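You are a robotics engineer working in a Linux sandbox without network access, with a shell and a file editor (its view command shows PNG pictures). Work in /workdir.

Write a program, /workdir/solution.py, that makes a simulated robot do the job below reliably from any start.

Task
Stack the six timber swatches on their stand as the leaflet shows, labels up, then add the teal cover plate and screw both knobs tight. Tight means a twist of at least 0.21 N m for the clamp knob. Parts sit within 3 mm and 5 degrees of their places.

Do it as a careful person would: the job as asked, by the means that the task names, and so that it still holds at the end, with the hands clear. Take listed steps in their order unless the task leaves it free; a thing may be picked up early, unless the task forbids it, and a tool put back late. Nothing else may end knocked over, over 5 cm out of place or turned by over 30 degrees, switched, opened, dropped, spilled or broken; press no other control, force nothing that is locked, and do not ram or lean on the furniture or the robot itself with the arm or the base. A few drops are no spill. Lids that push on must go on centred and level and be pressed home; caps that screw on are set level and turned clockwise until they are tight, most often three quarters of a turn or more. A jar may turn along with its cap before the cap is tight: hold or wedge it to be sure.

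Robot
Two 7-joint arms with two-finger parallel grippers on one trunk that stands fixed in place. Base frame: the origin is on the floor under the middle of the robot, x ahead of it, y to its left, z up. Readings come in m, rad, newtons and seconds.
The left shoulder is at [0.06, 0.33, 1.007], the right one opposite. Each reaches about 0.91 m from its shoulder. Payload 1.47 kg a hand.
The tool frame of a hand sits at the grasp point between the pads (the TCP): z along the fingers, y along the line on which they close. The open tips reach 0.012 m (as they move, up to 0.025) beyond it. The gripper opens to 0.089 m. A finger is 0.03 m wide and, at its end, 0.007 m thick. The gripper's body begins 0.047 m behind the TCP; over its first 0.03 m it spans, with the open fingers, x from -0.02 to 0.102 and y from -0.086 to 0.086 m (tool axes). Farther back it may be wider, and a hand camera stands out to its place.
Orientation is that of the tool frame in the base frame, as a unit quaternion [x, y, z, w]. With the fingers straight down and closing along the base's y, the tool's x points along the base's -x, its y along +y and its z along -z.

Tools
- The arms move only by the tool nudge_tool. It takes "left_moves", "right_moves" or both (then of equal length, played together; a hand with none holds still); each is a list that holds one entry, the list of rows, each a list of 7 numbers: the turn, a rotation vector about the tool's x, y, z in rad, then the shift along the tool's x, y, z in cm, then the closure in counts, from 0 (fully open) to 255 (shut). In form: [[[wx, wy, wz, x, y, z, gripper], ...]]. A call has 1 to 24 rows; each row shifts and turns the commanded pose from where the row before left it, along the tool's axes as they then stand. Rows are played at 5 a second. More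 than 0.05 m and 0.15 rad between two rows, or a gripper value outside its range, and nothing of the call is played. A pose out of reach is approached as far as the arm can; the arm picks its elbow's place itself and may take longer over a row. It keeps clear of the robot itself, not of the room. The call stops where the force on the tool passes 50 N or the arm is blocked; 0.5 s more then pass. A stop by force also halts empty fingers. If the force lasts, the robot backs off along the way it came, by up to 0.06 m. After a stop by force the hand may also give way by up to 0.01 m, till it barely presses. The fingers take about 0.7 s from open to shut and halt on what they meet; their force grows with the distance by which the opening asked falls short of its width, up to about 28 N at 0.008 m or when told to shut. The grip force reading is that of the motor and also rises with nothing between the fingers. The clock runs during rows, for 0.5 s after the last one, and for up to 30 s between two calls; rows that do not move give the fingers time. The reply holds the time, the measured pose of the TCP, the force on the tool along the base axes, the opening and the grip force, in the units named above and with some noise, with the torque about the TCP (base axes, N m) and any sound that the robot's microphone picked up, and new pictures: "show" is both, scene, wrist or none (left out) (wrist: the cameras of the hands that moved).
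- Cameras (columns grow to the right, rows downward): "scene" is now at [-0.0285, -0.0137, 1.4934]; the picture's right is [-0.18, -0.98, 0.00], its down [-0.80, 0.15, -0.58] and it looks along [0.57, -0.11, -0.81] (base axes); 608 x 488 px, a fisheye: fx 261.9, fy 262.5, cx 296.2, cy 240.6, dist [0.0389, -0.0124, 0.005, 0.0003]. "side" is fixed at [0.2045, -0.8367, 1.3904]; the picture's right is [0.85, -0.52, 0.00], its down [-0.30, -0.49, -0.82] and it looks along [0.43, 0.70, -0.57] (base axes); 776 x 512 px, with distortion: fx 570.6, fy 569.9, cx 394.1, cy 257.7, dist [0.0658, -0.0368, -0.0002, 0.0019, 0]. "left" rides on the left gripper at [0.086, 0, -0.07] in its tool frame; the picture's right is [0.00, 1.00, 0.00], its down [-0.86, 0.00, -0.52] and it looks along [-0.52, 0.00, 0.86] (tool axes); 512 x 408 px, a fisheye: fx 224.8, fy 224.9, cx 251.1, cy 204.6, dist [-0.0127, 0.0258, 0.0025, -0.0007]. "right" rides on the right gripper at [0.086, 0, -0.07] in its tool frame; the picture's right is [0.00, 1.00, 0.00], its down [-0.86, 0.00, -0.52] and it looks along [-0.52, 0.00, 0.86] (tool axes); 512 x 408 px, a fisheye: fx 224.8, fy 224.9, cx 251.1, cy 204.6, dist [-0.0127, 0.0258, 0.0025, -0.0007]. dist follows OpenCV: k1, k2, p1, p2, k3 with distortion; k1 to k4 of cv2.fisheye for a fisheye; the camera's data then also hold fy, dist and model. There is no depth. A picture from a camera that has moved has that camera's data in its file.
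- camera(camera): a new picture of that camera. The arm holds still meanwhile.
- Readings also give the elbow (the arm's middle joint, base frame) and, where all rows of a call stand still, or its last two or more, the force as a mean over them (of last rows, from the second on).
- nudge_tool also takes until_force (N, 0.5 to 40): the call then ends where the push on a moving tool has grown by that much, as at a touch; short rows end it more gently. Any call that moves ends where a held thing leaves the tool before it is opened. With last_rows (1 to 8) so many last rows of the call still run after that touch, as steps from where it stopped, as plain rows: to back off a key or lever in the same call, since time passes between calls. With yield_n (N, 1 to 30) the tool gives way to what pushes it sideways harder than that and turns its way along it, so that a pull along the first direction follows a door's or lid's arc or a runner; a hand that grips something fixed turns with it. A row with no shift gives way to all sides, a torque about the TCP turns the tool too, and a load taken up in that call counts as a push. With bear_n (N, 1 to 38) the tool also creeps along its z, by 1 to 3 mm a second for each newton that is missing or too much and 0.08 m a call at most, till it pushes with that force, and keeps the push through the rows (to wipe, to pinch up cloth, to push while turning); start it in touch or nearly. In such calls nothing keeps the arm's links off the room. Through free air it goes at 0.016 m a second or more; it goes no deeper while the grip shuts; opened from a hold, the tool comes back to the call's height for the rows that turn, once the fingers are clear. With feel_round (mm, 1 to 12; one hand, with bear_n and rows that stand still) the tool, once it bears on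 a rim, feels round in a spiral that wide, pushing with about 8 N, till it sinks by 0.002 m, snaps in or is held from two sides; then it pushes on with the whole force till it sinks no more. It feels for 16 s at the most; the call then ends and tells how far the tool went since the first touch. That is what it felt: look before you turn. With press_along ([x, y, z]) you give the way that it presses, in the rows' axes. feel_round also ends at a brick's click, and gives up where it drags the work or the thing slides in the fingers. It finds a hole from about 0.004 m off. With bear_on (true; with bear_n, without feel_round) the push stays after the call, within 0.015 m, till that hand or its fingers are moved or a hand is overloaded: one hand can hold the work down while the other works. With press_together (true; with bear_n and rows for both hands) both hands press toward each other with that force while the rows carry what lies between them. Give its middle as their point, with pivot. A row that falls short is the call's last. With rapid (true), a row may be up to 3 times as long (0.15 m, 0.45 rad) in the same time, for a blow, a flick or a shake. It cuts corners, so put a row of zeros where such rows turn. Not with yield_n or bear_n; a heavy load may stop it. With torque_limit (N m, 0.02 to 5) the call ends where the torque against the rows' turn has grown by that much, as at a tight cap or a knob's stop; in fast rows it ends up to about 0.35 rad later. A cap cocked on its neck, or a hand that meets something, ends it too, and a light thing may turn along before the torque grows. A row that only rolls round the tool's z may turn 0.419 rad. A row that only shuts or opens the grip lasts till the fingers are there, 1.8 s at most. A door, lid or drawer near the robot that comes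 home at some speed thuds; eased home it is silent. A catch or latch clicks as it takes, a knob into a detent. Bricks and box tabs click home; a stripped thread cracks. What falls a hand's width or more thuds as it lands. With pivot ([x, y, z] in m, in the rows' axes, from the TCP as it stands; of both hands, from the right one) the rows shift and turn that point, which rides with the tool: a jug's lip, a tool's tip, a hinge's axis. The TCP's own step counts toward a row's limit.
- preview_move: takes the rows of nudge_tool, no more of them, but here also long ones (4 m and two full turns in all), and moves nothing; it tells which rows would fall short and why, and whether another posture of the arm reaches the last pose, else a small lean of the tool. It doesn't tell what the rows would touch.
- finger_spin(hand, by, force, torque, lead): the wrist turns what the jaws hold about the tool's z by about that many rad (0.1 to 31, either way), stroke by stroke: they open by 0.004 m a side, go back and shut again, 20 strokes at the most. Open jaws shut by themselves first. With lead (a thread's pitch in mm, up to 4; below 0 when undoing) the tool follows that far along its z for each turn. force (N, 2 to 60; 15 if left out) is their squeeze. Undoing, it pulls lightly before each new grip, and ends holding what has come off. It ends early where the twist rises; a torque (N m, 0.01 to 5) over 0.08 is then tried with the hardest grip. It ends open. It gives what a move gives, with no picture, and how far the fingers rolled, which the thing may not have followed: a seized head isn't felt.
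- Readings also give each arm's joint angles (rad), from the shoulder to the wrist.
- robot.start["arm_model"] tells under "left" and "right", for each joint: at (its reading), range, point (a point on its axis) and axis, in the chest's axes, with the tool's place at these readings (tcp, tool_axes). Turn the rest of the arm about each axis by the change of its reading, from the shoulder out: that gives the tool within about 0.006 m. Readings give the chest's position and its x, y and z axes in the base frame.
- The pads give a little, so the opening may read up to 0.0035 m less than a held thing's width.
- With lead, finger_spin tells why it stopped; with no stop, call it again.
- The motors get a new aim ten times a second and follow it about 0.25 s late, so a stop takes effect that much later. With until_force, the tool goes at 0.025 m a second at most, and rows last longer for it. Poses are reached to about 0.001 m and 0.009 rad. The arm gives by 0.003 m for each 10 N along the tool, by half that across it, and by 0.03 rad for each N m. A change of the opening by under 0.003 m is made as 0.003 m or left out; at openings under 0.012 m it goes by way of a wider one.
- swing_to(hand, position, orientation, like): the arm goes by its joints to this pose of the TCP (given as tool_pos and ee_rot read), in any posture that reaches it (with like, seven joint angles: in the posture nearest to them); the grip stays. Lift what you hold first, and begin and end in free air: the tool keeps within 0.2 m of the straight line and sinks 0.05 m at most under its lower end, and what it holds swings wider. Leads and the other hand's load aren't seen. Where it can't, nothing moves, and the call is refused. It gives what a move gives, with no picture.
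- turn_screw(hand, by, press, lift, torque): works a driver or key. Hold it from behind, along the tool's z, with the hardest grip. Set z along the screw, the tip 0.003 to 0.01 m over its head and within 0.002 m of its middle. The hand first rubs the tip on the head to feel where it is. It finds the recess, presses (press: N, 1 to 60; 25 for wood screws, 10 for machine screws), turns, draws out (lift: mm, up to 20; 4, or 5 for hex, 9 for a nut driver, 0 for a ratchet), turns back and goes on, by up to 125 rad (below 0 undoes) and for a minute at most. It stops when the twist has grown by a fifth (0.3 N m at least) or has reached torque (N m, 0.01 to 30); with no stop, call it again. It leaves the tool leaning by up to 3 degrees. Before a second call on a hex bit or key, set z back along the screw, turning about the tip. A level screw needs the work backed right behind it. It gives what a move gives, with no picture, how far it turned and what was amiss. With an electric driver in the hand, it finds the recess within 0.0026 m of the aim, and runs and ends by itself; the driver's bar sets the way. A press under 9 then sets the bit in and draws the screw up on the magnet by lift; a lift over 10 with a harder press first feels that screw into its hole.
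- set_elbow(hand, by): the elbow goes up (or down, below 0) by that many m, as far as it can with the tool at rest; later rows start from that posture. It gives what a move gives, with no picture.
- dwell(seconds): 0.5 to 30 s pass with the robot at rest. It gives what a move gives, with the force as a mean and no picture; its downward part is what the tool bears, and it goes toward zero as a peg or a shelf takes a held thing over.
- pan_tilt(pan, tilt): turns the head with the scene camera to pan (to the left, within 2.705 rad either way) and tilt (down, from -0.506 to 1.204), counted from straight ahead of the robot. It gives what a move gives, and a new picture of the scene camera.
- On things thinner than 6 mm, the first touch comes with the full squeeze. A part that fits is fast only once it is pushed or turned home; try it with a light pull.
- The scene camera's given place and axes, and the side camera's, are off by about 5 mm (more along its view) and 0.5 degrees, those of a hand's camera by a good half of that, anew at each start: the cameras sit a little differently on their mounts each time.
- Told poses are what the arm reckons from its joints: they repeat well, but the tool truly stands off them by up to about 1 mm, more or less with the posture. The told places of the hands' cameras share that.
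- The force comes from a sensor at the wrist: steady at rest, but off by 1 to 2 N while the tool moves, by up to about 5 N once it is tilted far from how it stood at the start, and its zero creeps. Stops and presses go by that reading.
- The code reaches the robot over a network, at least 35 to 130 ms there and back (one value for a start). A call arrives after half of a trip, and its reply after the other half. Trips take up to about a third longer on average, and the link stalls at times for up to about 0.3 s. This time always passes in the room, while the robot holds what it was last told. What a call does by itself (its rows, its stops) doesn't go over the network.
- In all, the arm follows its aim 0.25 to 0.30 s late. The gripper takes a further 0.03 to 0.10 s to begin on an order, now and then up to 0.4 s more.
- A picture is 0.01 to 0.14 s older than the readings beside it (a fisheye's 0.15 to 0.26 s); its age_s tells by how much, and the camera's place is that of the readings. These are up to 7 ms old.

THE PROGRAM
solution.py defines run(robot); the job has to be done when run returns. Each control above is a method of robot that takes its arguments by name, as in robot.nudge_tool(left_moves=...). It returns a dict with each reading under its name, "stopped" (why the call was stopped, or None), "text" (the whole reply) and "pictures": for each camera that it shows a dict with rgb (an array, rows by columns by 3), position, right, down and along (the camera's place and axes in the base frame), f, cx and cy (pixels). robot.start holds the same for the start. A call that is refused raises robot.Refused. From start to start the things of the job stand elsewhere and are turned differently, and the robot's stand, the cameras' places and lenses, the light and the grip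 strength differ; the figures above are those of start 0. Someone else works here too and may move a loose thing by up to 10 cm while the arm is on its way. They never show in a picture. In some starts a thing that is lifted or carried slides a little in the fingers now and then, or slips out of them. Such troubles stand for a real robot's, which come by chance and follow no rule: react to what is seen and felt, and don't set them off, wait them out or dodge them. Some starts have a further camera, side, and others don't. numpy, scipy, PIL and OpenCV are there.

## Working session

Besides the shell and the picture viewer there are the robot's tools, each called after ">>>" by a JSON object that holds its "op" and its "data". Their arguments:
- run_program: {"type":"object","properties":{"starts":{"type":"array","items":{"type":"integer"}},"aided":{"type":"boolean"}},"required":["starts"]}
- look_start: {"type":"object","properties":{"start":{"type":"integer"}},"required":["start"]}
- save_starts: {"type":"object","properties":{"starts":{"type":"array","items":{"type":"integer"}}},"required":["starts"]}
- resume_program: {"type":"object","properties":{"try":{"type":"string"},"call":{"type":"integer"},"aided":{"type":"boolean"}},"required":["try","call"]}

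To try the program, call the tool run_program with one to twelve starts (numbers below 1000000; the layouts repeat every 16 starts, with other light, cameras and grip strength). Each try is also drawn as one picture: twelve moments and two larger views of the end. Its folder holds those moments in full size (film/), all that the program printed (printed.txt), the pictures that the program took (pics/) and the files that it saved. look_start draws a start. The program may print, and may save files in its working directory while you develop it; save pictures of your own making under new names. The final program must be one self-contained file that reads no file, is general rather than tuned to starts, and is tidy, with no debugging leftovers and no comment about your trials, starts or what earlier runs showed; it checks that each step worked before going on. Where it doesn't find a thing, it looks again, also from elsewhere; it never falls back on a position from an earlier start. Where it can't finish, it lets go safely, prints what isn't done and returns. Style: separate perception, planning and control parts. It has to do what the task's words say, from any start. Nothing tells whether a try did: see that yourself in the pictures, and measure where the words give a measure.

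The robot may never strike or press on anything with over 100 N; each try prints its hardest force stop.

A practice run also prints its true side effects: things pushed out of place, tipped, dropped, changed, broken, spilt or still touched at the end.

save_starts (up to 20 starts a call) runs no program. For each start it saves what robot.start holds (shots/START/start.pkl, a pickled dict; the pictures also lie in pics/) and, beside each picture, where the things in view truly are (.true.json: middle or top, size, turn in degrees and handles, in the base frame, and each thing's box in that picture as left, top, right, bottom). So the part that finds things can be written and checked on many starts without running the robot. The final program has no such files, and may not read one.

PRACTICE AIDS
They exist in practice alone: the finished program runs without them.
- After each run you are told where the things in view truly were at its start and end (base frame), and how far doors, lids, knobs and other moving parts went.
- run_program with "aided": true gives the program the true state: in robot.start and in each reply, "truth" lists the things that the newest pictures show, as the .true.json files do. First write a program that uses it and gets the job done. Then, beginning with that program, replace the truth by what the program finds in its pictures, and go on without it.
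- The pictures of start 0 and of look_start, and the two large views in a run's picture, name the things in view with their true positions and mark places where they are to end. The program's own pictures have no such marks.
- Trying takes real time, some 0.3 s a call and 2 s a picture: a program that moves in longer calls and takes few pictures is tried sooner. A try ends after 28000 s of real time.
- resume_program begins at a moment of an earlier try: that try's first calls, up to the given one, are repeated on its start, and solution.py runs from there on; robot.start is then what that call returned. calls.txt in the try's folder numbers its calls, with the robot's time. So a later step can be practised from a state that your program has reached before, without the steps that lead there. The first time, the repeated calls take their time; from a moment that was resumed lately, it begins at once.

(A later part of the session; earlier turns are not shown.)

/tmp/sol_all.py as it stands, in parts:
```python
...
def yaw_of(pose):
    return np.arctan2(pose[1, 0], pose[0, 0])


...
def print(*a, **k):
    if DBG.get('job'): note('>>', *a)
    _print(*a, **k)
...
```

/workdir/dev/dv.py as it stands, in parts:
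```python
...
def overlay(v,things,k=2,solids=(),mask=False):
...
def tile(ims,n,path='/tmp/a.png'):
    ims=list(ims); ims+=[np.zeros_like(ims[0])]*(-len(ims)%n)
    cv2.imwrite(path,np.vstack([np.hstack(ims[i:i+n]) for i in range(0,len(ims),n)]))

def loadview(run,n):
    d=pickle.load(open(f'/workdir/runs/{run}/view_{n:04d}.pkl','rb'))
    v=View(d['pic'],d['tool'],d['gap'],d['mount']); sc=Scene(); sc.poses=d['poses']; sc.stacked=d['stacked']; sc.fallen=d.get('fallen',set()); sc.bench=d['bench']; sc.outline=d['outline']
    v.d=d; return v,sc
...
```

```bash
cd /workdir/runs; for r in 029_start309 029_start1013 029_start315; do echo == $r; grep -B7 "fingers missed" $r/log.txt | sed 's/ q \[.*\]//; s/\] \[[-0-9., ]*\] g/] g/' | cut -c1-170; done
```

```text
== 029_start309
[369 650] confirm first knob d(0.6 0.4 -0.2|-0 -0 14) hole:16/1.00 side:33/0.97 T(-0.6 0.5 -0.2)
[370 651]     r [ 0.5714 -0.1755  0.7941] d(0.5 0.1 -0.5|-1 -4 4) F [0.7, 0.6, 0.1] g 0.0424  
[371 652] still first knob d(-0.0 -0.1 0.5|0 0 -1) 0.85 1.00
[372 654]     r [ 0.5714 -0.1755  0.7661] d(-0.5 0.2 -0.2|-1 -2 4) F [0.3, 0.3, 0.0] g 0.0424 {'until_force': 4} 
[373 656]     r [ 0.5714 -0.1755  0.7661] d(-0.5 0.3 -0.3|-3 -1 4) F [0.3, 0.5, 0.1] g 0.0424  
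[374 657] gripped first knob 0.0 [0.3, 0.5, -0.1] d(-0.5 0.3 -0.3|-3 -1 4)
[376 659]     r [ 0.5714 -0.1755  0.8161] d(-0.9 0.0 0.1|-3 -1 4) F [0.2, 0.2, -0.1] g 0.0428  
[376 659] >> Setback: the fingers missed the first knob.
--
[381 668]     r [ 0.6221 -0.2264  0.8832] d(-0.5 0.3 0.3|-0 -0 2) F [0.3, 0.6, -0.1] g 0.0424  
[382 669]     r [ 0.6221 -0.2264  0.8462] d(0.3 0.5 -0.3|3 -0 -1) F [0.2, 0.7, -0.1] g 0.0424  
[383 670] confirm first knob d(-0.2 0.9 -0.1|-0 -0 -9) hole:16/1.00 side:33/1.00 T(-0.0 0.5 0.5)
[384 672]     r [ 0.622  -0.2255  0.7942] d(-0.3 0.1 -0.0|3 -0 -1) F [0.1, 0.2, 0.2] g 0.0424  
[385 673] still first knob d(-0.0 0.1 0.2|0 -0 -12) 0.89 1.00
[386 675]     r [ 0.622  -0.2255  0.7662] d(0.4 -0.4 -2.8|3 -0 -1) F [-0.3, 0.4, 0.4] g 0.042 {'until_force': 4} stopped in row 6 (right hand): the force on the tool chan
[387 676]     r [ 0.6223 -0.2259  0.819 ] d(-0.4 1.0 -0.1|0 0 0) F [0.2, 0.7, 0.0] g 0.0424  
[387 676] >> Setback: the fingers missed the first knob.
--
[392 686]     r [ 0.6223 -0.2262  0.8832] d(-0.3 0.3 0.4|-1 -1 4) F [-0.1, 0.3, -0.2] g 0.0424  
[393 687]     r [ 0.6223 -0.2262  0.8462] d(-0.8 0.1 -0.7|-1 -1 3) F [0.2, 0.4, -0.1] g 0.0424  
[394 688] confirm first knob d(-0.2 0.6 -0.0|-0 -0 8) hole:16/1.00 side:33/1.00 T(0.1 0.4 1.3)
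[395 689]     r [ 0.6221 -0.2256  0.7941] d(-1.1 0.5 0.3|-4 -1 3) F [0.2, 0.5, 0.4] g 0.0424  
[396 690] still first knob d(-0.0 0.3 0.3|0 -0 -30) 0.81 1.00
[397 692]     r [ 0.6221 -0.2256  0.7661] d(-0.2 0.1 -2.6|-1 -1 3) F [0.5, 0.6, 0.5] g 0.0424 {'until_force': 4} stopped in row 6 (right hand): the force on the tool chan
[398 694]     r [ 0.6221 -0.2254  0.8187] d(-0.4 0.6 0.3|-1 1 0) F [0.6, 0.0, -0.1] g 0.0424  
[398 694] >> Setback: the fingers missed the first knob.
== 029_start1013
[41 108]     r [ 0.5577 -0.1488  0.8822] d(-0.0 -0.5 -0.1|0 0 0) F [0.0, -0.2, -0.1] g 0.0422  
[42 110]     r [ 0.6723 -0.1496  0.8822] d(0.2 -0.0 -0.7|0 -2 2) F [-0.1, -0.1, 0.1] g 0.0422  
[43 111]     r [ 0.6723 -0.1496  0.8453] d(-0.4 -0.0 0.3|0 -2 -2) F [-0.6, 0.2, 0.3] g 0.0422  
[44 112] confirm first knob d(-0.9 0.1 0.1|-0 -0 4) hole:16/1.00 side:33/0.97 T(-0.5 -0.8 0.2)
[45 113]     r [ 0.6715 -0.1498  0.7934] d(-0.5 -0.7 0.8|0 -2 2) F [0.0, -0.2, 0.0] g 0.0422  
[46 114] still first knob d(3.9 4.7 -0.1|0 0 -25) 0.08 0.02
[47 115]     r [ 0.6715 -0.1498  0.8434] d(-1.4 -0.2 0.4|0 -2 2) F [0.1, -0.2, -0.2] g 0.0422  
[47 115] >> Setback: the fingers missed the first knob.
--
[311 549]     r [ 0.7333 -0.3097  0.8822] d(-0.4 -0.0 0.7|-2 -4 -3) F [-0.1, 0.1, -0.1] g 0.0643  
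[312 550]     r [ 0.7333 -0.3097  0.8432] d(-0.1 1.0 0.5|-2 -4 1) F [0.0, -0.5, -0.1] g 0.0643  
[313 551] confirm pine d(-0.9 -0.4 -0.0|0 0 -3) hole:32/1.00 holeE:10/1.00 mark:11/1.00 side:48/1.00 T(-0.6 -0.1 -0.1)
[314 552]     r [ 0.7324 -0.3101  0.7912] d(-0.1 0.3 0.5|-2 -4 -2) F [0.0, -0.5, -0.1] g 0.0643  
[315 553] still pine d(0.4 -0.1 0.7|-0 0 0) 1.00 1.00
[316 555]     r [ 0.7324 -0.3101  0.7632] d(0.5 0.1 -2.4|-0 -4 -2) F [-0.3, -0.2, 0.3] g 0.0643 {'until_force': 4} stopped in row 6 (right hand): the force on the tool ch
[317 556]     r [ 0.7329 -0.3102  0.8156] d(-1.6 0.4 0.5|-2 2 2) F [-0.5, 0.1, -0.3] g 0.0643  
[317 556] >> Setback: the fingers missed the pine.
--
[322 562]     r [ 0.7327 -0.3099  0.8822] d(-0.8 -0.7 -0.3|-2 2 5) F [0.1, -0.2, 0.1] g 0.0643  
[323 564]     r [ 0.7327 -0.3099  0.8431] d(-1.0 -0.2 0.9|-2 2 7) F [-1.0, -0.3, -0.3] g 0.0643  
[324 564] confirm pine d(-0.3 -0.1 -0.1|-0 -0 0) hole:32/1.00 holeE:10/1.00 mark:11/1.00 side:48/1.00 T(-0.6 -0.1 -0.1)
[325 566]     r [ 0.7324 -0.3101  0.791 ] d(-0.5 -0.6 0.6|-2 2 7) F [-0.1, -0.3, -0.1] g 0.0643  
[326 567] still pine d(0.5 -0.1 0.5|0 0 1) 1.00 1.00
[327 569]     r [ 0.7324 -0.3101  0.763 ] d(-0.7 -0.1 -2.5|-0 2 7) F [-0.3, -0.4, -0.2] g 0.0643 {'until_force': 4} stopped in row 6 (right hand): the force on the tool c
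[328 570]     r [ 0.7317 -0.31    0.8155] d(-0.8 -0.4 -0.3|-2 2 -0) F [-0.1, -0.1, -0.2] g 0.0643  
[328 570] >> Setback: the fingers missed the pine.
--
[333 575]     r [ 0.7326 -0.3101  0.8822] d(-0.4 -0.4 0.6|-0 4 -7) F [-0.3, -0.1, -0.4] g 0.0643  
[334 576]     r [ 0.7326 -0.3101  0.843 ] d(-0.8 -0.6 0.4|-0 4 -7) F [-0.5, -0.2, -0.8] g 0.0643  
[335 577] confirm pine d(-0.0 0.1 0.2|0 0 -0) hole:32/1.00 holeE:10/1.00 mark:11/1.00 side:48/1.00 T(-0.4 0.0 -0.1)
[336 578]     r [ 0.7326 -0.31    0.7911] d(-0.5 0.5 0.0|-0 4 -7) F [-0.8, -0.3, -0.8] g 0.0643  
[337 580] still pine d(0.1 -0.3 0.6|0 0 1) 1.00 1.00
[338 582]     r [ 0.7326 -0.31    0.7631] d(-0.1 -0.3 -2.3|2 4 -9) F [-0.1, -0.5, 0.3] g 0.0643 {'until_force': 4} stopped in row 6 (right hand): the force on the tool ch
[339 583]     r [ 0.7325 -0.3098  0.8154] d(-0.2 0.7 -0.3|-4 -0 2) F [-0.5, -0.2, -0.7] g 0.0643  
[339 583] >> Setback: the fingers missed the pine.
--
[344 591]     r [ 0.7325 -0.3101  0.8822] d(-0.5 -0.5 0.1|-2 -2 7) F [-0.4, -0.2, -0.3] g 0.0643  
[345 592]     r [ 0.7325 -0.3101  0.843 ] d(0.1 0.4 0.5|-2 -2 7) F [-0.3, -0.3, -0.4] g 0.0643  
[346 593] confirm pine d(-0.0 0.1 0.3|-0 0 1) hole:32/1.00 holeE:10/1.00 mark:11/1.00 side:48/1.00 T(-0.5 -0.1 -0.1)
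[347 594]     r [ 0.7325 -0.3101  0.7912] d(0.7 -0.6 -0.4|-2 0 8) F [0.0, -0.3, -0.1] g 0.0643  
[348 595] still pine d(0.3 -0.0 0.3|0 0 -1) 1.00 1.00
[349 597]     r [ 0.7325 -0.3101  0.7632] d(0.4 -0.2 -2.1|0 -2 8) F [-0.4, 0.0, 0.2] g 0.0643 {'until_force': 4} stopped in row 6 (right hand): the force on the tool chan
[350 598]     r [ 0.7329 -0.3099  0.8153] d(-0.4 -0.3 -0.2|-2 2 0) F [-0.7, 0.0, -0.6] g 0.0643  
[350 598] >> Setback: the fingers missed the pine.
== 029_start315
[418 862]     r [ 0.6528 -0.2306  0.7671] d(-1.0 -1.5 1.1|-2 -5 -3) F [0.0, 0.3, -0.3] g 0.0429 {'until_force': 4} 
[419 863]     r [ 0.6528 -0.2306  0.7671] d(-1.0 -1.6 0.8|-2 -5 -3) F [0.2, 0.3, -0.4] g 0.0429  
[420 864]     r [ 0.6528 -0.2306  0.7671] d(-0.5 -0.9 1.1|-2 -5 -3) F [0.4, 0.5, -0.2] g 0.0429  
[421 866]     r [ 0.6528 -0.2306  0.7671] d(0.1 -0.5 -0.0|-2 -5 -3) F [0.2, 0.4, -0.3] g 0.0429  
[422 867] gripped second knob 0.0292 [0.2, 0.2, -0.5] d(0.2 -0.5 0.1|-2 -5 -12)
[423 868] held second knob d(7.7 7.7 0.3|-7 7 -0) 0.31 0.38 hole:16/0.38 side:25/0.26
[425 870]     r [ 0.6528 -0.2306  0.8171] d(0.8 0.3 -0.4|-3 -4 -14) F [0.3, 0.3, -0.5] g 0.0429  
[425 870] >> Setback: the fingers missed the second knob.
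```

```bash
cd /workdir/dev; grep "'until_force': 4" ../runs/029_start1013/log.txt | sed 's/\] \[[-0-9., ]*\] g/] g/' | cut -c1-190; cat > t36.py <<'E'
from dv import *
ims=[]
for run,ks in (('029_start309',(383,385,371)),('029_start1013',(313,315)),('029_start315',(423,))):
    for k in ks:
        v,sc=loadview(run,k); ims.append(overlay(v,{},k=1.3)); print(run,k,v.tool[:3,3],np.degrees(yaw_of(v.tool)),sc.bench,{n:(*p[:2,3].round(3).tolist(),round(np.degrees(yaw_of(p)))) for n,p in sc.poses.items()},sc.stacked)
tile(ims,3)
E
python t36.py
```

```text
[29 89]     r [ 0.6026 -0.0558  0.7644] d(0.4 -0.6 0.3|-2 -4 -1) F [0.1, -0.1, -0.1] g 0.0639 {'until_force': 4} q [0.5, 0.7, -0.1, 1.6, 0.1, 0.8, -1.1] 
[59 136]     r [ 0.6527 -0.2114  0.7653] d(-0.7 -0.1 1.1|0 -4 -2) F [-0.1, -0.4, -0.2] g 0.0422 {'until_force': 4} q [0.5, 0.7, -0.3, 1.6, 0.3, 0.8, -0.0] 
[78 167]     r [ 0.7068 -0.0822  0.7655] d(1.1 -0.6 -0.2|-1 4 -3) F [0.3, -0.4, -0.1] g 0.0428 {'until_force': 4} q [0.3, 1.0, 0.1, 1.0, -0.1, 1.1, -2.3] 
[95 197]     r [ 0.7928 -0.1013  0.8243] d(-0.3 -0.2 -0.6|-3 0 -1) F [-0.6, -0.2, -0.1] g 0.0279 {'until_force': 4} q [0.7, 1.0, -0.5, 1.2, 0.2, 0.6, 0.6] 
[110 224]     r [ 0.6938 -0.3843  0.7636] d(0.0 -0.2 0.3|0 -3 -2) F [0.1, -0.6, -0.4] g 0.0639 {'until_force': 4} q [0.3, 0.9, -0.5, 1.4, 0.5, 0.9, -0.4] 
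[136 268]     l [0.7159 0.069  0.7637] d(-0.8 0.6 -0.9|-2 1 1) F [-0.3, -0.3, -0.3] g 0.0639 {'until_force': 4} q [0.1, 1.2, 0.6, 0.9, -0.6, 1.2, 0.8] 
[157 299]     r [0.6171 0.0885 0.7639] d(0.3 1.7 1.7|-5 2 3) F [-0.2, -0.6, -0.5] g 0.0639 {'until_force': 4} q [0.9, 1.1, -0.5, 1.0, 0.5, 1.1, 1.3] 
[185 345]     r [ 0.7488 -0.4679  0.7638] d(-1.4 0.1 1.5|-2 0 3) F [-0.2, -0.6, -0.3] g 0.0639 {'until_force': 4} q [-0.0, 1.1, -0.4, 0.9, 0.4, 1.1, -0.3] 
[213 390]     l [0.6535 0.2794 0.7635] d(1.7 0.3 -0.5|4 -2 1) F [-0.5, -0.1, -0.3] g 0.0639 {'until_force': 4} q [-0.5, 0.9, 0.8, 1.6, -0.7, 0.9, 0.7] 
[234 421]     r [0.607  0.087  0.7633] d(2.0 0.1 -2.1|0 4 3) F [-0.2, -0.5, -0.5] g 0.0639 {'until_force': 4} q [0.9, 1.1, -0.5, 1.1, 0.4, 1.1, 0.5] 
[267 479]     l [0.7445 0.1646 0.7658] d(0.0 -0.0 0.0|3 0 0) F [-0.7, -0.2, 0.0] g 0.0643 {'until_force': 4} q [0.3, 0.9, -0.0, 1.3, -0.1, 0.7, 0.5] 
[287 510]     r [0.6198 0.0881 0.7625] d(1.8 1.1 -1.4|4 1 6) F [-0.2, -0.3, -0.4] g 0.0643 {'until_force': 4} q [0.9, 1.1, -0.5, 0.9, 0.5, 1.2, 0.3] 
[316 555]     r [ 0.7324 -0.3101  0.7632] d(0.5 0.1 -2.4|-0 -4 -2) F [-0.3, -0.2, 0.3] g 0.0643 {'until_force': 4} q [0.3, 1.0, -0.5, 1.2, 0.5, 1.1, -0.2] stopped in row 6 (right hand): the 
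[327 569]     r [ 0.7324 -0.3101  0.763 ] d(-0.7 -0.1 -2.5|-0 2 7) F [-0.3, -0.4, -0.2] g 0.0643 {'until_force': 4} q [0.3, 1.0, -0.5, 1.2, 0.5, 1.0, -0.2] stopped in row 6 (right hand): the
[338 582]     r [ 0.7326 -0.31    0.7631] d(-0.1 -0.3 -2.3|2 4 -9) F [-0.1, -0.5, 0.3] g 0.0643 {'until_force': 4} q [0.3, 1.0, -0.5, 1.2, 0.5, 1.0, -0.2] stopped in row 6 (right hand): the 
[349 597]     r [ 0.7325 -0.3101  0.7632] d(0.4 -0.2 -2.1|0 -2 8) F [-0.4, 0.0, 0.2] g 0.0643 {'until_force': 4} q [0.3, 1.0, -0.5, 1.2, 0.5, 1.0, -0.2] stopped in row 6 (right hand): the fo
[372 628]     r [ 0.715  -0.3148  0.7631] d(-2.5 0.1 2.4|2 -6 5) F [0.2, 0.0, -0.1] g 0.0639 {'until_force': 4} q [0.3, 0.9, -0.5, 1.3, 0.4, 1.0, -0.2] stopped in row 6 (right hand): the for
[400 687]     r [ 0.5582 -0.1492  0.7642] d(-3.3 0.1 1.3|-3 -6 15) F [-0.4, -0.2, -0.2] g 0.0639 {'until_force': 4} q [0.5, 0.5, -0.2, 2.0, 0.1, 0.6, -1.2] 
[426 729]     r [ 0.5696 -0.2626  0.7652] d(0.2 -0.3 0.7|0 -0 -1) F [0.2, -0.4, -0.4] g 0.0428 {'until_force': 4} q [0.6, 0.5, -0.4, 2.1, 0.4, 0.7, -0.3] 
[449 765]     r [ 0.6927 -0.0517  0.8681] d(-0.2 -0.4 -0.5|2 6 0) F [-0.3, -0.6, -0.3] g 0.0428 {'until_force': 4} q [0.6, 0.9, -0.4, 1.0, 0.3, 1.3, 0.2] 
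[479 985]     r [ 0.6924 -0.0516  0.8606] d(-1.0 0.1 0.3|-4 -2 -5) F [-0.4, -0.4, -0.2] g 0.0415 {'until_force': 4} q [0.3, 0.9, 0.3, 1.0, -0.3, 1.3, -1.2] 
[515 1030]     r [ 0.6197 -0.3005  0.7653] d(0.9 0.9 0.3|0 -0 -3) F [-0.5, -0.1, 0.4] g 0.0428 {'until_force': 4} q [0.1, 0.6, -0.0, 1.9, 0.0, 0.7, 0.0] 
[542 1084]     r [ 0.696  -0.1075  0.8679] d(-0.3 -0.4 0.5|0 -2 -2) F [0.0, -0.1, 0.3] g 0.0425 {'until_force': 4} q [0.3, 0.8, 0.1, 1.1, -0.0, 1.2, 0.2] 
[575 1311]     r [ 0.696  -0.1084  0.8613] d(0.3 0.7 -0.2|-4 2 8) F [-0.2, -0.4, -0.2] g 0.0415 {'until_force': 4} q [0.2, 0.8, 0.2, 1.1, -0.2, 1.2, -0.7] 
029_start309 383 [ 0.6212 -0.2268  0.8463] -90.48624034808869 0.740209617016974 {'second knob': (0.558, -0.099, 17), 'stand': (0.699, -0.133, -85), 'first knob': (0.622, -0.226, -1)} ['ipe', 'teak', 'cedar', 'oak', 'larch', 'pine', 'cover']
029_start309 385 [ 0.6216 -0.2253  0.7941] -90.97246318725263 0.740209617016974 {'second knob': (0.558, -0.099, 17), 'stand': (0.699, -0.133, -85), 'first knob': (0.622, -0.226, -1)} ['ipe', 'teak', 'cedar', 'oak', 'larch', 'pine', 'cover']
029_start309 371 [ 0.5714 -0.1758  0.7946] -42.964160604485734 0.740209617016974 {'first knob': (0.571, -0.175, 2), 'second knob': (0.558, -0.099, 17), 'stand': (0.699, -0.133, -85)} ['ipe', 'teak', 'cedar', 'oak', 'larch', 'pine', 'cover']
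029_start1013 313 [ 0.7333 -0.3102  0.8429] 1.0310701521825127 0.739249797138429 {'pine': (0.733, -0.31, 1), 'cover': (0.558, -0.15, 86), 'second knob': (0.62, -0.3, 1), 'first knob': (0.571, -0.263, 11), 'stand': (0.699, -0.142, -86)} ['ipe', 'teak', 'cedar', 'oak', 'larch']
029_start1013 315 [ 0.7323 -0.3103  0.791 ] 1.0310701521825127 0.739249797138429 {'pine': (0.732, -0.31, 1), 'cover': (0.558, -0.15, 86), 'second knob': (0.62, -0.3, 1), 'first knob': (0.571, -0.263, 11), 'stand': (0.699, -0.142, -86)} ['ipe', 'teak', 'cedar', 'oak', 'larch']
029_start315 423 [ 0.653  -0.2311  0.767 ] -129.07359870356547 0.7411546059342639 {'stand': (0.713, -0.133, -72), 'second knob': (0.653, -0.231, 5)} ['ipe', 'teak', 'cedar', 'oak', 'larch', 'pine', 'cover', 'first knob']
```

View /tmp/a.png

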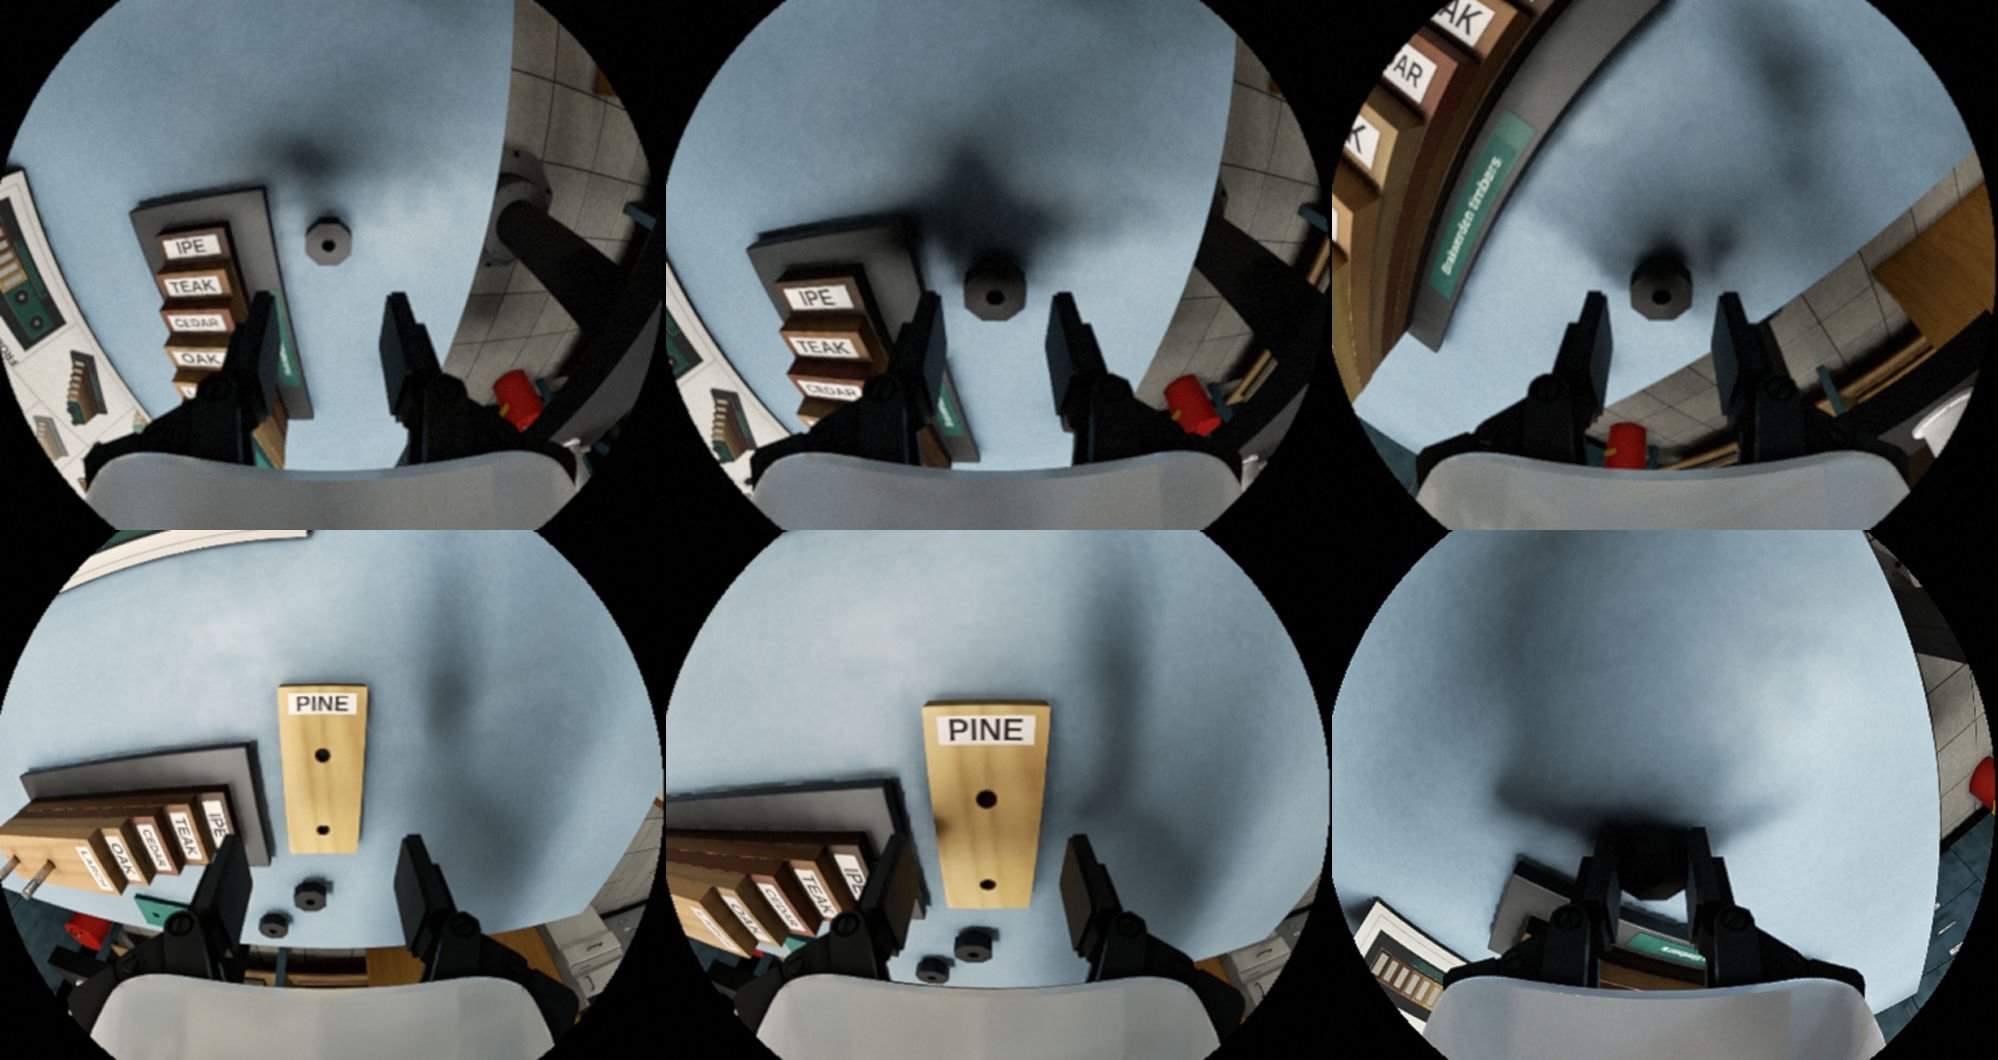

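```bash
cd /workdir/dev; ls; wc -l p*.py; cat build.py; cat ed.py
```

```text
L
build.py
cam0.py
dbg.py
dv.py
e1.py
e2.py
e3.py
ed.py
kin.py
old
old2
old3
old4
old5
p0_model.py
p1_perception.py
p2_calib.py
p2b_colour.py
p3_find.py
p4_plan.py
p5_control.py
p6_job.py
t1.py
t10.py
t11.py
t12.py
t13.py
t14.py
t15.py
t16.py
t17.py
t18.py
t19.py
t2.py
t20.py
t21.py
t22.py
t23.py
t24.py
t25.py
t26.py
t27.py
t28.py
t29.py
t3.py
t30.py
t31.py
t32.py
t33.py
t34.py
t35.py
t36.py
t3g.py
t4.py
t5.py
t6.py
t7.py
t8.py
t9.py
x1.py
x10.py
x11.py
x2.py
x3.py
x4.py
x5.py
x6.py
x7.py
x8.py
x9.py
xlib.py
   197 p0_model.py
   269 p1_perception.py
    44 p2_calib.py
   191 p2b_colour.py
   299 p3_find.py
   376 p4_plan.py
   125 p5_control.py
   580 p6_job.py
  2081 total
"""build.py final | dev [verbose] [resume=path] [extra=file]"""
import sys, os, re
d='/workdir/dev/'
src=''.join(open(d+f).read() for f in sorted(os.listdir(d)) if re.match(r'p\d.*\.py$',f))
if sys.argv[1]=='final':
    src=''.join(l for l in src.splitlines(True) if not l.rstrip().endswith('#dbg'))
else:
    o=dict(a.split('=') if '=' in a else (a,True) for a in sys.argv[2:])
    src+=open(d+'dbg.py').read()+'\nVERBOSE=%r\nRESUME=%r\n'%(bool(o.get('verbose')),o.get('resume'))
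    src+='CHAOS=%s\n'%o.get('chaos',0)
    if 'extra' in o: src+=open(d+o['extra']).read()
compile(src,'solution.py','exec'); open('/workdir/solution.py','w').write(src); print(len(src.splitlines()),'lines')
def edit(p,*pairs):
    s=open('/workdir/dev/'+p).read()
    for a,b in pairs:
        assert s.count(a)==1,(p,s.count(a),a); s=s.replace(a,b)
    open('/workdir/dev/'+p,'w').write(s)
```

```bash
cd /workdir/dev; cat p0_model.py; cat p1*.py
```

```text
"""Stacks six timber swatches and a cover plate on their stand and screws both knobs tight.

The leaflet's order is longest swatch first, with the labelled ends stepping back like a stair.
The studs lie beyond the reach of an upright hand, so the stand is drawn closer, the stack is
built by the right hand (the left one passes parts over), and the stand is pushed back again.

Sections: geometry, perception, planning, control, the job.
"""
from collections import Counter
from dataclasses import dataclass, replace
from functools import cached_property
from itertools import product

import cv2
import numpy as np
from scipy.spatial.transform import Rotation

# ======================================================================================
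# Geometry. Metres and radians; poses are 4x4 matrices in the base frame. A part's frame
# sits in the middle of its top face, z up, x towards its label end.
# ======================================================================================

UP = np.array([0.0, 0.0, 1.0])
BENCH_HEIGHT = 0.74            # usual bench height; the seed for the measured one
FARTHEST = 0.86                # the hands get at nothing that lies farther ahead
HOLE_INSET, HOLE_PITCH, HOLE_RADIUS = 0.022, 0.056, 0.0047
STUD_X = (-0.090, -0.034)      # along the stand
STUD_RADIUS, STUD_HEIGHT = 0.0039, 0.093
THREAD_PITCH = 0.00125
BOSS_RADIUS = 0.0085           # of the brass insert that a knob stands on
FULL_GAP = 0.0888


def wrap(angle, period=2 * np.pi):
    return (angle + period / 2) % period - period / 2


def unit(v):
    return v / (np.linalg.norm(v, axis=-1, keepdims=True) + 1e-12)


def rigid(shift=(0, 0, 0), turn=(0, 0, 0)):
    """A pose from a position and a rotation vector, or many poses from arrays of them."""
    pose = np.tile(np.eye(4), (*np.broadcast_shapes(np.shape(shift), np.shape(turn))[:-1], 1, 1))
    pose[..., :3, :3] = Rotation.from_rotvec(turn).as_matrix()
    pose[..., :3, 3] = shift
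    return pose


def level(position, yaw):
    return rigid(position, (0, 0, yaw))


def hand_pose(position, yaw, lean=0.0):
    """Fingers down, camera towards `yaw`; `lean` swings the fingertips towards the camera side."""
    return level(position, yaw) @ rigid(turn=(np.pi, 0, 0)) @ rigid(turn=(0, lean, 0))


def shifted(pose, offset):
    return rigid(offset) @ pose


def apply(pose, points):
    return np.asarray(points) @ pose[:3, :3].T + pose[:3, 3]


def carried(poses, points):
    """Points as they lie at each of the poses: shape (..., points, 3)."""
    return points @ np.swapaxes(poses[..., :3, :3], -1, -2) + poses[..., None, :3, 3]


def inverse(pose):
    return np.linalg.inv(pose)


def yaw_of(pose):
    return np.arctan2(pose[1, 0], pose[0, 0])


def tilt_of(poses):
    """The angle between z and straight up."""
    return np.arccos(np.clip(poses[..., 2, 2], -1, 1))


def turn_between(a, b):
    return Rotation.from_matrix(a[:3, :3].T @ b[:3, :3]).as_rotvec()


def distance(a, b):
    """Distance between two poses over the bench."""
    return np.linalg.norm(a[:2, 3] - b[:2, 3])


def rectangle(x0, x1, y0, y1):
    return np.array([[x0, y0], [x1, y0], [x1, y1], [x0, y1]])


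def polygon(radius, corners, phase=0.0):
    angles = phase + 2 * np.pi * np.arange(corners) / corners
    return radius * np.stack([np.cos(angles), np.sin(angles)], 1)


def depth_inside(outline, points):
    """How far points lie inside a convex, anticlockwise outline."""
    inward = unit(np.roll(outline, -1, 0) - outline)[:, ::-1] * (-1, 1)
    return (points[..., :2] @ inward.T - (outline * inward).sum(1)).min(-1)


def trace(outline, spacing):
    """Points along a closed outline, clear of its corners, with their tangents and side numbers."""
    points, tangents, sides = [], [], []
    for side, (a, b) in enumerate(zip(outline, np.roll(outline, -1, 0))):
        count = max(1, int(np.linalg.norm(b - a) / spacing))
        for share in (np.arange(count) + 1) / (count + 1):
            points.append([*(a + share * (b - a)), 0.0])
            tangents.append([*unit(b - a), 0.0])
            sides.append(side)
    return np.array(points), np.array(tangents), np.array(sides)


def tip_reach(gap):
    """How far the fingertips stand out beyond the TCP; they swing on links as the jaws move."""
    return np.sqrt(0.055 ** 2 - ((gap - 0.018) / 2) ** 2) - 0.0297


@dataclass(eq=False)
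class Shape:
    """An upright prism with holes, a printed mark and studs on its top face."""
    kind: str
    length: float
    width: float
    height: float
    symmetry: float                # smallest turn that maps it onto itself
    outline: np.ndarray
    holes: tuple = ()
    hole_radius: float = HOLE_RADIUS
    mark: np.ndarray = None
    studs: tuple = ()
    undercut: float = 0.0          # the flanks end this far above the foot

    @property
    def foot(self):
        """The point of the underside in the midst of the holes."""
        return np.array([np.mean(self.holes), 0.0, -self.height])

    @property
    def middle(self):
        return -self.height / 2 * UP

    def turned(self, pose, turn):
        """The pose after a turn about the part's middle, given in its own axes."""
        return pose @ rigid(self.middle, turn) @ rigid(-self.middle)

    @cached_property
    def turns(self):
        """The turns that leave it looking the same."""
        return rigid(turn=np.arange(0, 2 * np.pi - 0.01, self.symmetry)[:, None] * UP)

    @cached_property
    def rims(self):
        """Points around the top and the foot."""
        rim = np.vstack([trace(self.outline, 0.02)[0], np.pad(self.outline, ((0, 0), (0, 1)))])
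        return np.vstack([rim, rim - self.height * UP])


def board(kind, length, height, symmetry, mark=None):
    first = HOLE_INSET - length / 2
    return Shape(kind, length, 0.05, height, symmetry, rectangle(-length / 2, length / 2, -0.025, 0.025),
                 holes=(first, first + HOLE_PITCH), mark=mark)


def swatch(length):
    return board("swatch", length, 0.012, 2 * np.pi, rectangle(length / 2 - 0.016, length / 2 - 0.003, -0.019, 0.019))


KNOB = Shape("knob", 0.0285, 0.0285, 0.0167, np.pi / 4, polygon(0.0153, 8, np.pi / 8),
             holes=(0.0,), hole_radius=0.0043, undercut=0.0045)
SHAPES = {
    "stand": Shape("stand", 0.25, 0.10, 0.013, 2 * np.pi, rectangle(-0.125, 0.125, -0.05, 0.05),
                   mark=rectangle(-0.0555, 0.0555, -0.046, -0.0294), studs=STUD_X, undercut=0.003),
    "ipe": swatch(0.22), "teak": swatch(0.20), "cedar": swatch(0.18),
    "oak": swatch(0.16), "larch": swatch(0.14), "pine": swatch(0.12),
    "cover": board("cover", 0.10, 0.008, np.pi),
    "first knob": KNOB, "second knob": KNOB,
}
LAYERS = ("ipe", "teak", "cedar", "oak", "larch", "pine", "cover")
KNOBS = ("first knob", "second knob")


def seat(name):
    """Where a part belongs, in the stand's frame."""
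    if name in KNOBS:
        return rigid((STUD_X[KNOBS.index(name)], 0, seat("cover")[2, 3] + KNOB.height))
    top = sum(SHAPES[layer].height for layer in LAYERS[:LAYERS.index(name) + 1])
    return rigid((STUD_X[0] - SHAPES[name].holes[0], 0, top))


# ======================================================================================
# Perception
# ======================================================================================

GAMMA = 2.2


def ramp(x, zero, one):
    return np.clip((x - zero) / (one - zero), 0, 1)


def sample(image, pixels, method=cv2.INTER_LINEAR):
    """Values of an image at pixel positions of shape (rows, columns, 2)."""
    return cv2.remap(image, np.ascontiguousarray(pixels, np.float32), None, method, borderMode=cv2.BORDER_REPLICATE)


def solid(shape, pose):
    """A part as a box that can hide things: pose, lower corner, upper corner."""
    half = np.array([shape.length / 2, shape.width / 2, 0.0]) + 0.002
    return pose, -half - shape.height * UP, half


class View:
    """One picture of a hand camera. `mount` is the hand's shared correction of the camera's told place."""

    def __init__(self, picture, tool, gap, mount):
        self.rgb = picture["rgb"].astype(np.float32)
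        self.light = (self.rgb / 255) ** GAMMA     # the lens blurs light, so edges are located in linear light
        self.focal = np.array([picture["f"], picture["fy"]])
        self.centre = np.array([picture["cx"], picture["cy"]])
        self.dist = np.asarray(picture["dist"])
        self.told = np.eye(4)
        self.told[:3] = np.column_stack([picture[k] for k in ("right", "down", "along", "position")])
        self.tool, self.gap, self.mount = tool, gap, mount
        smooth = cv2.GaussianBlur(self.rgb, (0, 0), 0.9)
        scale = 8 * (smooth.mean(2, keepdims=True) + 30)
        dx, dy = cv2.Sobel(smooth, -1, 1, 0) / scale, cv2.Sobel(smooth, -1, 0, 1) / scale
        self.tensor = np.stack([(dx * dx).mean(2), (dx * dy).mean(2), (dy * dy).mean(2)], -1)

    @property
    def camera(self):
        return self.told @ rigid(self.mount[:3], self.mount[3:])

    def range_to(self, pose):
        return np.linalg.norm(self.camera[:3, 3] - pose[:3, 3])

    def bend(self, angles):
        return angles * np.polyval([*self.dist[::-1], 1.0], angles ** 2)

    def project(self, points, camera=None):
        camera = self.camera if camera is None else camera
        local = (points - camera[:3, 3]) @ camera[:3, :3]
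        radial = np.linalg.norm(local[..., :2], axis=-1) + 1e-12
        bent = self.bend(np.arctan2(radial, local[..., 2]))
        return self.centre + self.focal * local[..., :2] * (bent / radial)[..., None]

    def on_plane(self, height):
        """Where the ray of each pixel meets a level plane."""
        flat = (np.moveaxis(np.indices(self.rgb.shape[:2])[::-1], 0, -1) - self.centre) / self.focal
        angles = np.linspace(0, 1.4, 100)
        angle = np.interp(np.linalg.norm(flat, axis=-1), self.bend(angles), angles)[..., None]
        rays = np.concatenate([unit(flat) * np.sin(angle), np.cos(angle)], -1) @ self.camera[:3, :3].T
        return self.camera[:3, 3] + rays * (height - self.camera[2, 3]) / np.minimum(rays[..., 2:], -1e-3)

    def hand_solids(self):
        half, tip = self.gap / 2, tip_reach(self.gap)
        solids = [(self.tool, np.array([-0.03, -0.06, -0.07]), np.array([0.031, 0.06, -0.047]))]
        finger = np.array([[-0.018, half - 0.002, tip - 0.06], [0.018, half + 0.014, tip + 0.002]])
        links = np.array([[-0.02, min(half, 0.02) - 0.004, -0.07], [0.02, half + 0.035, tip - 0.038]])
        for pose in (self.tool, self.tool @ rigid(turn=(0, 0, np.pi))):
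            solids += [(pose, *finger), (pose, *links)]
        return solids

    def sees(self, points, solids=()):
        """Which points lie in the picture, hidden neither by the hand nor by the given boxes."""
        pixels = self.project(points)
        size = np.array(self.rgb.shape[1::-1])
        seen = np.all((pixels > 5) & (pixels < size - 6), axis=-1)
        seen &= np.linalg.norm((pixels - self.centre) / self.focal, axis=-1) < 1.08
        return seen & ~self.hidden(points, [*self.hand_solids(), *solids])

    def hidden(self, points, solids):
        """Which points lie behind any of the boxes."""
        hidden = np.zeros(points.shape[:-1], bool)
        for pose, low, high in solids:
            back = inverse(pose)
            eye = apply(back, self.camera[:3, 3])
            ray = apply(back, points) - eye + 1e-12
            a, b = (low - eye) / ray, (high - eye) / ray
            enter, leave = np.minimum(a, b).max(-1), np.maximum(a, b).min(-1)
            hidden |= (enter < leave) & (enter < 1) & (leave > 0)
        return hidden

    def contrast(self, pixels, normals):
        """Relative change of colour per pixel across the given directions."""
        t = sample(self.tensor, pixels)
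        nx, ny = normals[..., 0], normals[..., 1]
        return np.sqrt(np.maximum(t[..., 0] * nx * nx + 2 * t[..., 1] * nx * ny + t[..., 2] * ny * ny, 0))

    def edge_offsets(self, pixels, normals, span):
        """Sub-pixel offset along each normal to the edge within `span` pixels, and that edge's contrast."""
        steps = np.arange(-span - 3, span + 3.01, 0.5)
        line = pixels[:, None] + steps[None, :, None] * normals[:, None]
        along = normals[:, None, ::-1] * (1, -1)
        profile = sum(sample(self.light, line + k * along, cv2.INTER_CUBIC) for k in (-1, 0, 1)) / 3
        taps = np.arange(-5, 6) * 0.5
        kernel = taps * np.exp(-0.5 * (taps / 0.7) ** 2)
        slope = cv2.filter2D(profile, -1, kernel[None] / (kernel @ taps))[:, 5:-5]
        strength = np.sqrt((slope ** 2).mean(2))
        before, here, after = strength[:, :-2], strength[:, 1:-1], strength[:, 2:]
        offsets = steps[6:-6]
        peaks = np.where((here >= before) & (here > after), here * np.exp(-0.5 * (offsets / span) ** 2), 0)
        best = (np.arange(len(pixels)), peaks.argmax(1))
        fine = 0.25 * (after[best] - before[best]) / np.maximum(2 * here[best] - before[best] - after[best], 1e-9)
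        mean = np.maximum(profile.mean((1, 2)), 1e-4)
        contrast = (peaks[best] > 0) * here[best] / (GAMMA * mean * (1 + 30 / (255 * mean ** (1 / GAMMA))))
        return offsets[best[1]] + np.clip(fine, -0.25, 0.25), contrast


# ---- Edge models and their fit to pictures ----

@dataclass
class Edges:
    """Points on those edges of a part that one view shows, in the part's frame."""
    view: View
    points: np.ndarray
    normals: np.ndarray            # in the picture
    feature: np.ndarray
    found: np.ndarray = None       # pixels where the picture has the edge
    weight: np.ndarray = None

    def pixels(self, pose, camera=None):
        return self.view.project(apply(pose, self.points), camera)

    def measure(self, pose, span):
        pixels = self.pixels(pose)
        offsets, contrast = self.view.edge_offsets(pixels, self.normals, span)
        self.found = pixels + offsets[:, None] * self.normals
        self.weight = ramp(contrast, 0.012, 0.06)

    def misses(self, pose, camera=None):
        return ((self.pixels(pose, camera) - self.found) * self.normals).sum(1)


def visible_edges(shape, pose, view, solids=()):
    """The edges to expect in a view; seen from below, a part shows its mirror image without the mark."""
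    eye = apply(inverse(pose), view.camera[:3, 3])
    if eye[2] < shape.middle[2]:
        mirror = rigid(2 * shape.middle, (np.pi, 0, 0))
        edges = visible_edges(replace(shape, kind="underside", mark=None), pose @ mirror, view, solids)
        return replace(edges, points=apply(mirror, edges.points))

    def normals_at(points, tangents):
        step = view.project(apply(pose, points + 1e-4 * tangents)) - view.project(apply(pose, points))
        return unit(step[:, ::-1] * (1, -1))

    top, tangents, sides = trace(shape.outline, 0.003 if shape.kind == "knob" else 0.005)
    foot = top - (shape.height - shape.undercut) * UP
    names = np.array(["side"] * 8 if len(shape.outline) == 8 else ["side", "label end", "side", "hole end"])[sides]
    facing = ((eye - top) * np.cross(tangents, UP)).sum(1) > 0

    def pixels_from_top(points):
        apart = view.project(apply(pose, points)) - view.project(apply(pose, top))
        return np.abs((apart * normals_at(top, tangents)).sum(1))

    # Two edges that lie close in the picture blur into each other, so neither is used.
    flank = pixels_from_top(foot)
    use_top, use_foot = ~facing | (flank > 3.5) | (flank < 0.6), facing & (flank > 3.5)
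    if shape.kind == "swatch":
        use_top &= (names != "label end") | (pixels_from_top(top - (shape.length / 2 - shape.mark[1, 0], 0, 0)) > 4.5)
    groups = [(top[use_top], tangents[use_top], names[use_top]), (foot[use_foot], tangents[use_foot], names[use_foot])]
    face_on = unit(eye)[2] > 0.25
    for x in shape.holes if face_on else ():
        rim = polygon(1.0, 16)
        points = np.column_stack([shape.hole_radius * rim + (x, 0), np.zeros(16)])
        groups.append((points, np.column_stack([-rim[:, 1], rim[:, 0], np.zeros(16)]), np.full(16, "hole")))
    if shape.mark is not None and face_on:
        points, tangents, _ = trace(shape.mark, 0.005)
        inner = (np.abs(points[:, 0]) < shape.length / 2 - 0.005) & (np.abs(points[:, 1]) < shape.width / 2 - 0.005)
        groups.append((points[inner], tangents[inner], np.full(inner.sum(), "mark")))
    for x in shape.studs:
        axis = np.array([[x, 0, z] for z in np.arange(0.01, STUD_HEIGHT - 0.004, 0.006)])
        if np.linalg.norm(eye[:2] - axis[0, :2]) > 0.04:
            across = STUD_RADIUS * unit(np.cross(eye - axis[0], UP))
            for sign in (1, -1):
                groups.append((axis + sign * across, np.tile(UP, (len(axis), 1)), np.full(len(axis), "stud")))
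    points, tangents, names = (np.concatenate(column) for column in zip(*groups))
    seen = view.sees(apply(pose, points), solids)
    return Edges(view, points[seen], normals_at(points, tangents)[seen], names[seen])


def robust_step(residuals, count, weights, spread, offset):
    """One Gauss-Newton step on edge misses in pixels, with a Gaussian prior of the given spread."""
    base = residuals(np.zeros(count))
    jacobian = np.stack([(residuals(1e-5 * axis) - base) / 1e-5 for axis in np.eye(count)], 1)
    step = np.zeros(count)
    for softness in (6.0, 2.0, 0.8, 0.4, 0.4):
        w = weights / (1 + ((base + jacobian @ step) / softness) ** 2) / 0.5 ** 2
        system = jacobian.T @ (jacobian * w[:, None]) + np.diag(spread ** -2.0)
        step = -np.linalg.solve(system, jacobian.T @ (w * base) + offset / spread ** 2)
    return step


@dataclass
class Fit:
    pose: np.ndarray
    shown: dict                    # per feature: how many of its points the views show
    matched: dict                  # and how many of these lie on an edge in the picture

    def support(self, *features):
        features = features or self.shown
        return sum(self.matched.get(f, 0) for f in features) / max(sum(self.shown.get(f, 0) for f in features), 1)

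    def count(self, *features):
        return sum(self.shown.get(f, 0) for f in features or self.shown)

    def merit(self, *features):
        return (self.support(*features) - 0.5) * self.count(*features)


# How far a part may be from its guess: shift along and turn about its own x, y, z.
LYING = np.array([0.01, 0.01, 0.0003, 0.001, 0.001, 0.1])
FALLEN = np.array([0.01, 0.01, 0.01, 0.1, 0.1, 0.1])
HELD = np.array([0.01, 0.001, 0.003, 0.004, 0.05, 0.01])


def search_pose(edge_sets, pose, ranges):
    """The pose on a grid about the guess whose edges meet most contrast. `ranges`: axis -> half width."""
    axes = list(ranges)
    rates = [[(e.pixels(pose @ rigid(*np.split(1e-4 * np.eye(6)[axis], 2))) - e.pixels(pose)) / 1e-4 for axis in axes]
             for e in edge_sets]
    ticks = []
    for i, axis in enumerate(axes):
        speed = max(np.percentile(np.linalg.norm(rate[i], axis=1), 80) for rate in rates)
        ticks.append(np.linspace(-1, 1, 2 * int(np.clip(ranges[axis] * speed / 1.3, 1, 12)) + 1) * ranges[axis])
    grid = np.stack(np.meshgrid(*ticks), -1).reshape(-1, len(axes))
    score = 0
    for edges, rate in zip(edge_sets, rates):
        pixels = edges.pixels(pose) + np.tensordot(grid, np.array(rate), 1)
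        score = score + np.tanh(edges.view.contrast(pixels, edges.normals) / 0.08).sum(1)
    step = np.zeros(6)
    step[axes] = grid[score.argmax()]
    return pose @ rigid(step[:3], step[3:])


def fit_shape(shape, guess, views, spread=LYING, search=None, solids=()):
    """Fits a part's edges to the pictures, starting from a guessed pose."""
    def edges_at(pose):
        return [e for e in (visible_edges(shape, pose, view, solids) for view in views) if len(e.points) >= 6]

    pose, edge_sets = guess, edges_at(guess)
    if search and edge_sets:
        pose = search_pose(edge_sets, pose, search)
    for span in (2.5, 2.0, 1.5):
        edge_sets = edges_at(pose)
        if not edge_sets:
            return Fit(guess, {}, {})
        for edges in edge_sets:
            edges.measure(pose, span)
        offset = np.concatenate([(inverse(guess) @ pose)[:3, 3], turn_between(guess, pose)])
        step = robust_step(lambda d: np.concatenate([e.misses(pose @ rigid(d[:3], d[3:])) for e in edge_sets]),
                           6, np.concatenate([e.weight for e in edge_sets]), spread, offset)
        pose = pose @ rigid(step[:3], step[3:])
    features = np.concatenate([e.feature for e in edge_sets])
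    matched = np.concatenate([(np.abs(e.misses(pose)) < 0.9) * np.minimum(2 * e.weight, 1) for e in edge_sets])
    return Fit(pose, {f: (features == f).sum() for f in set(features)},
               {f: matched[features == f].sum() for f in set(features)})
```

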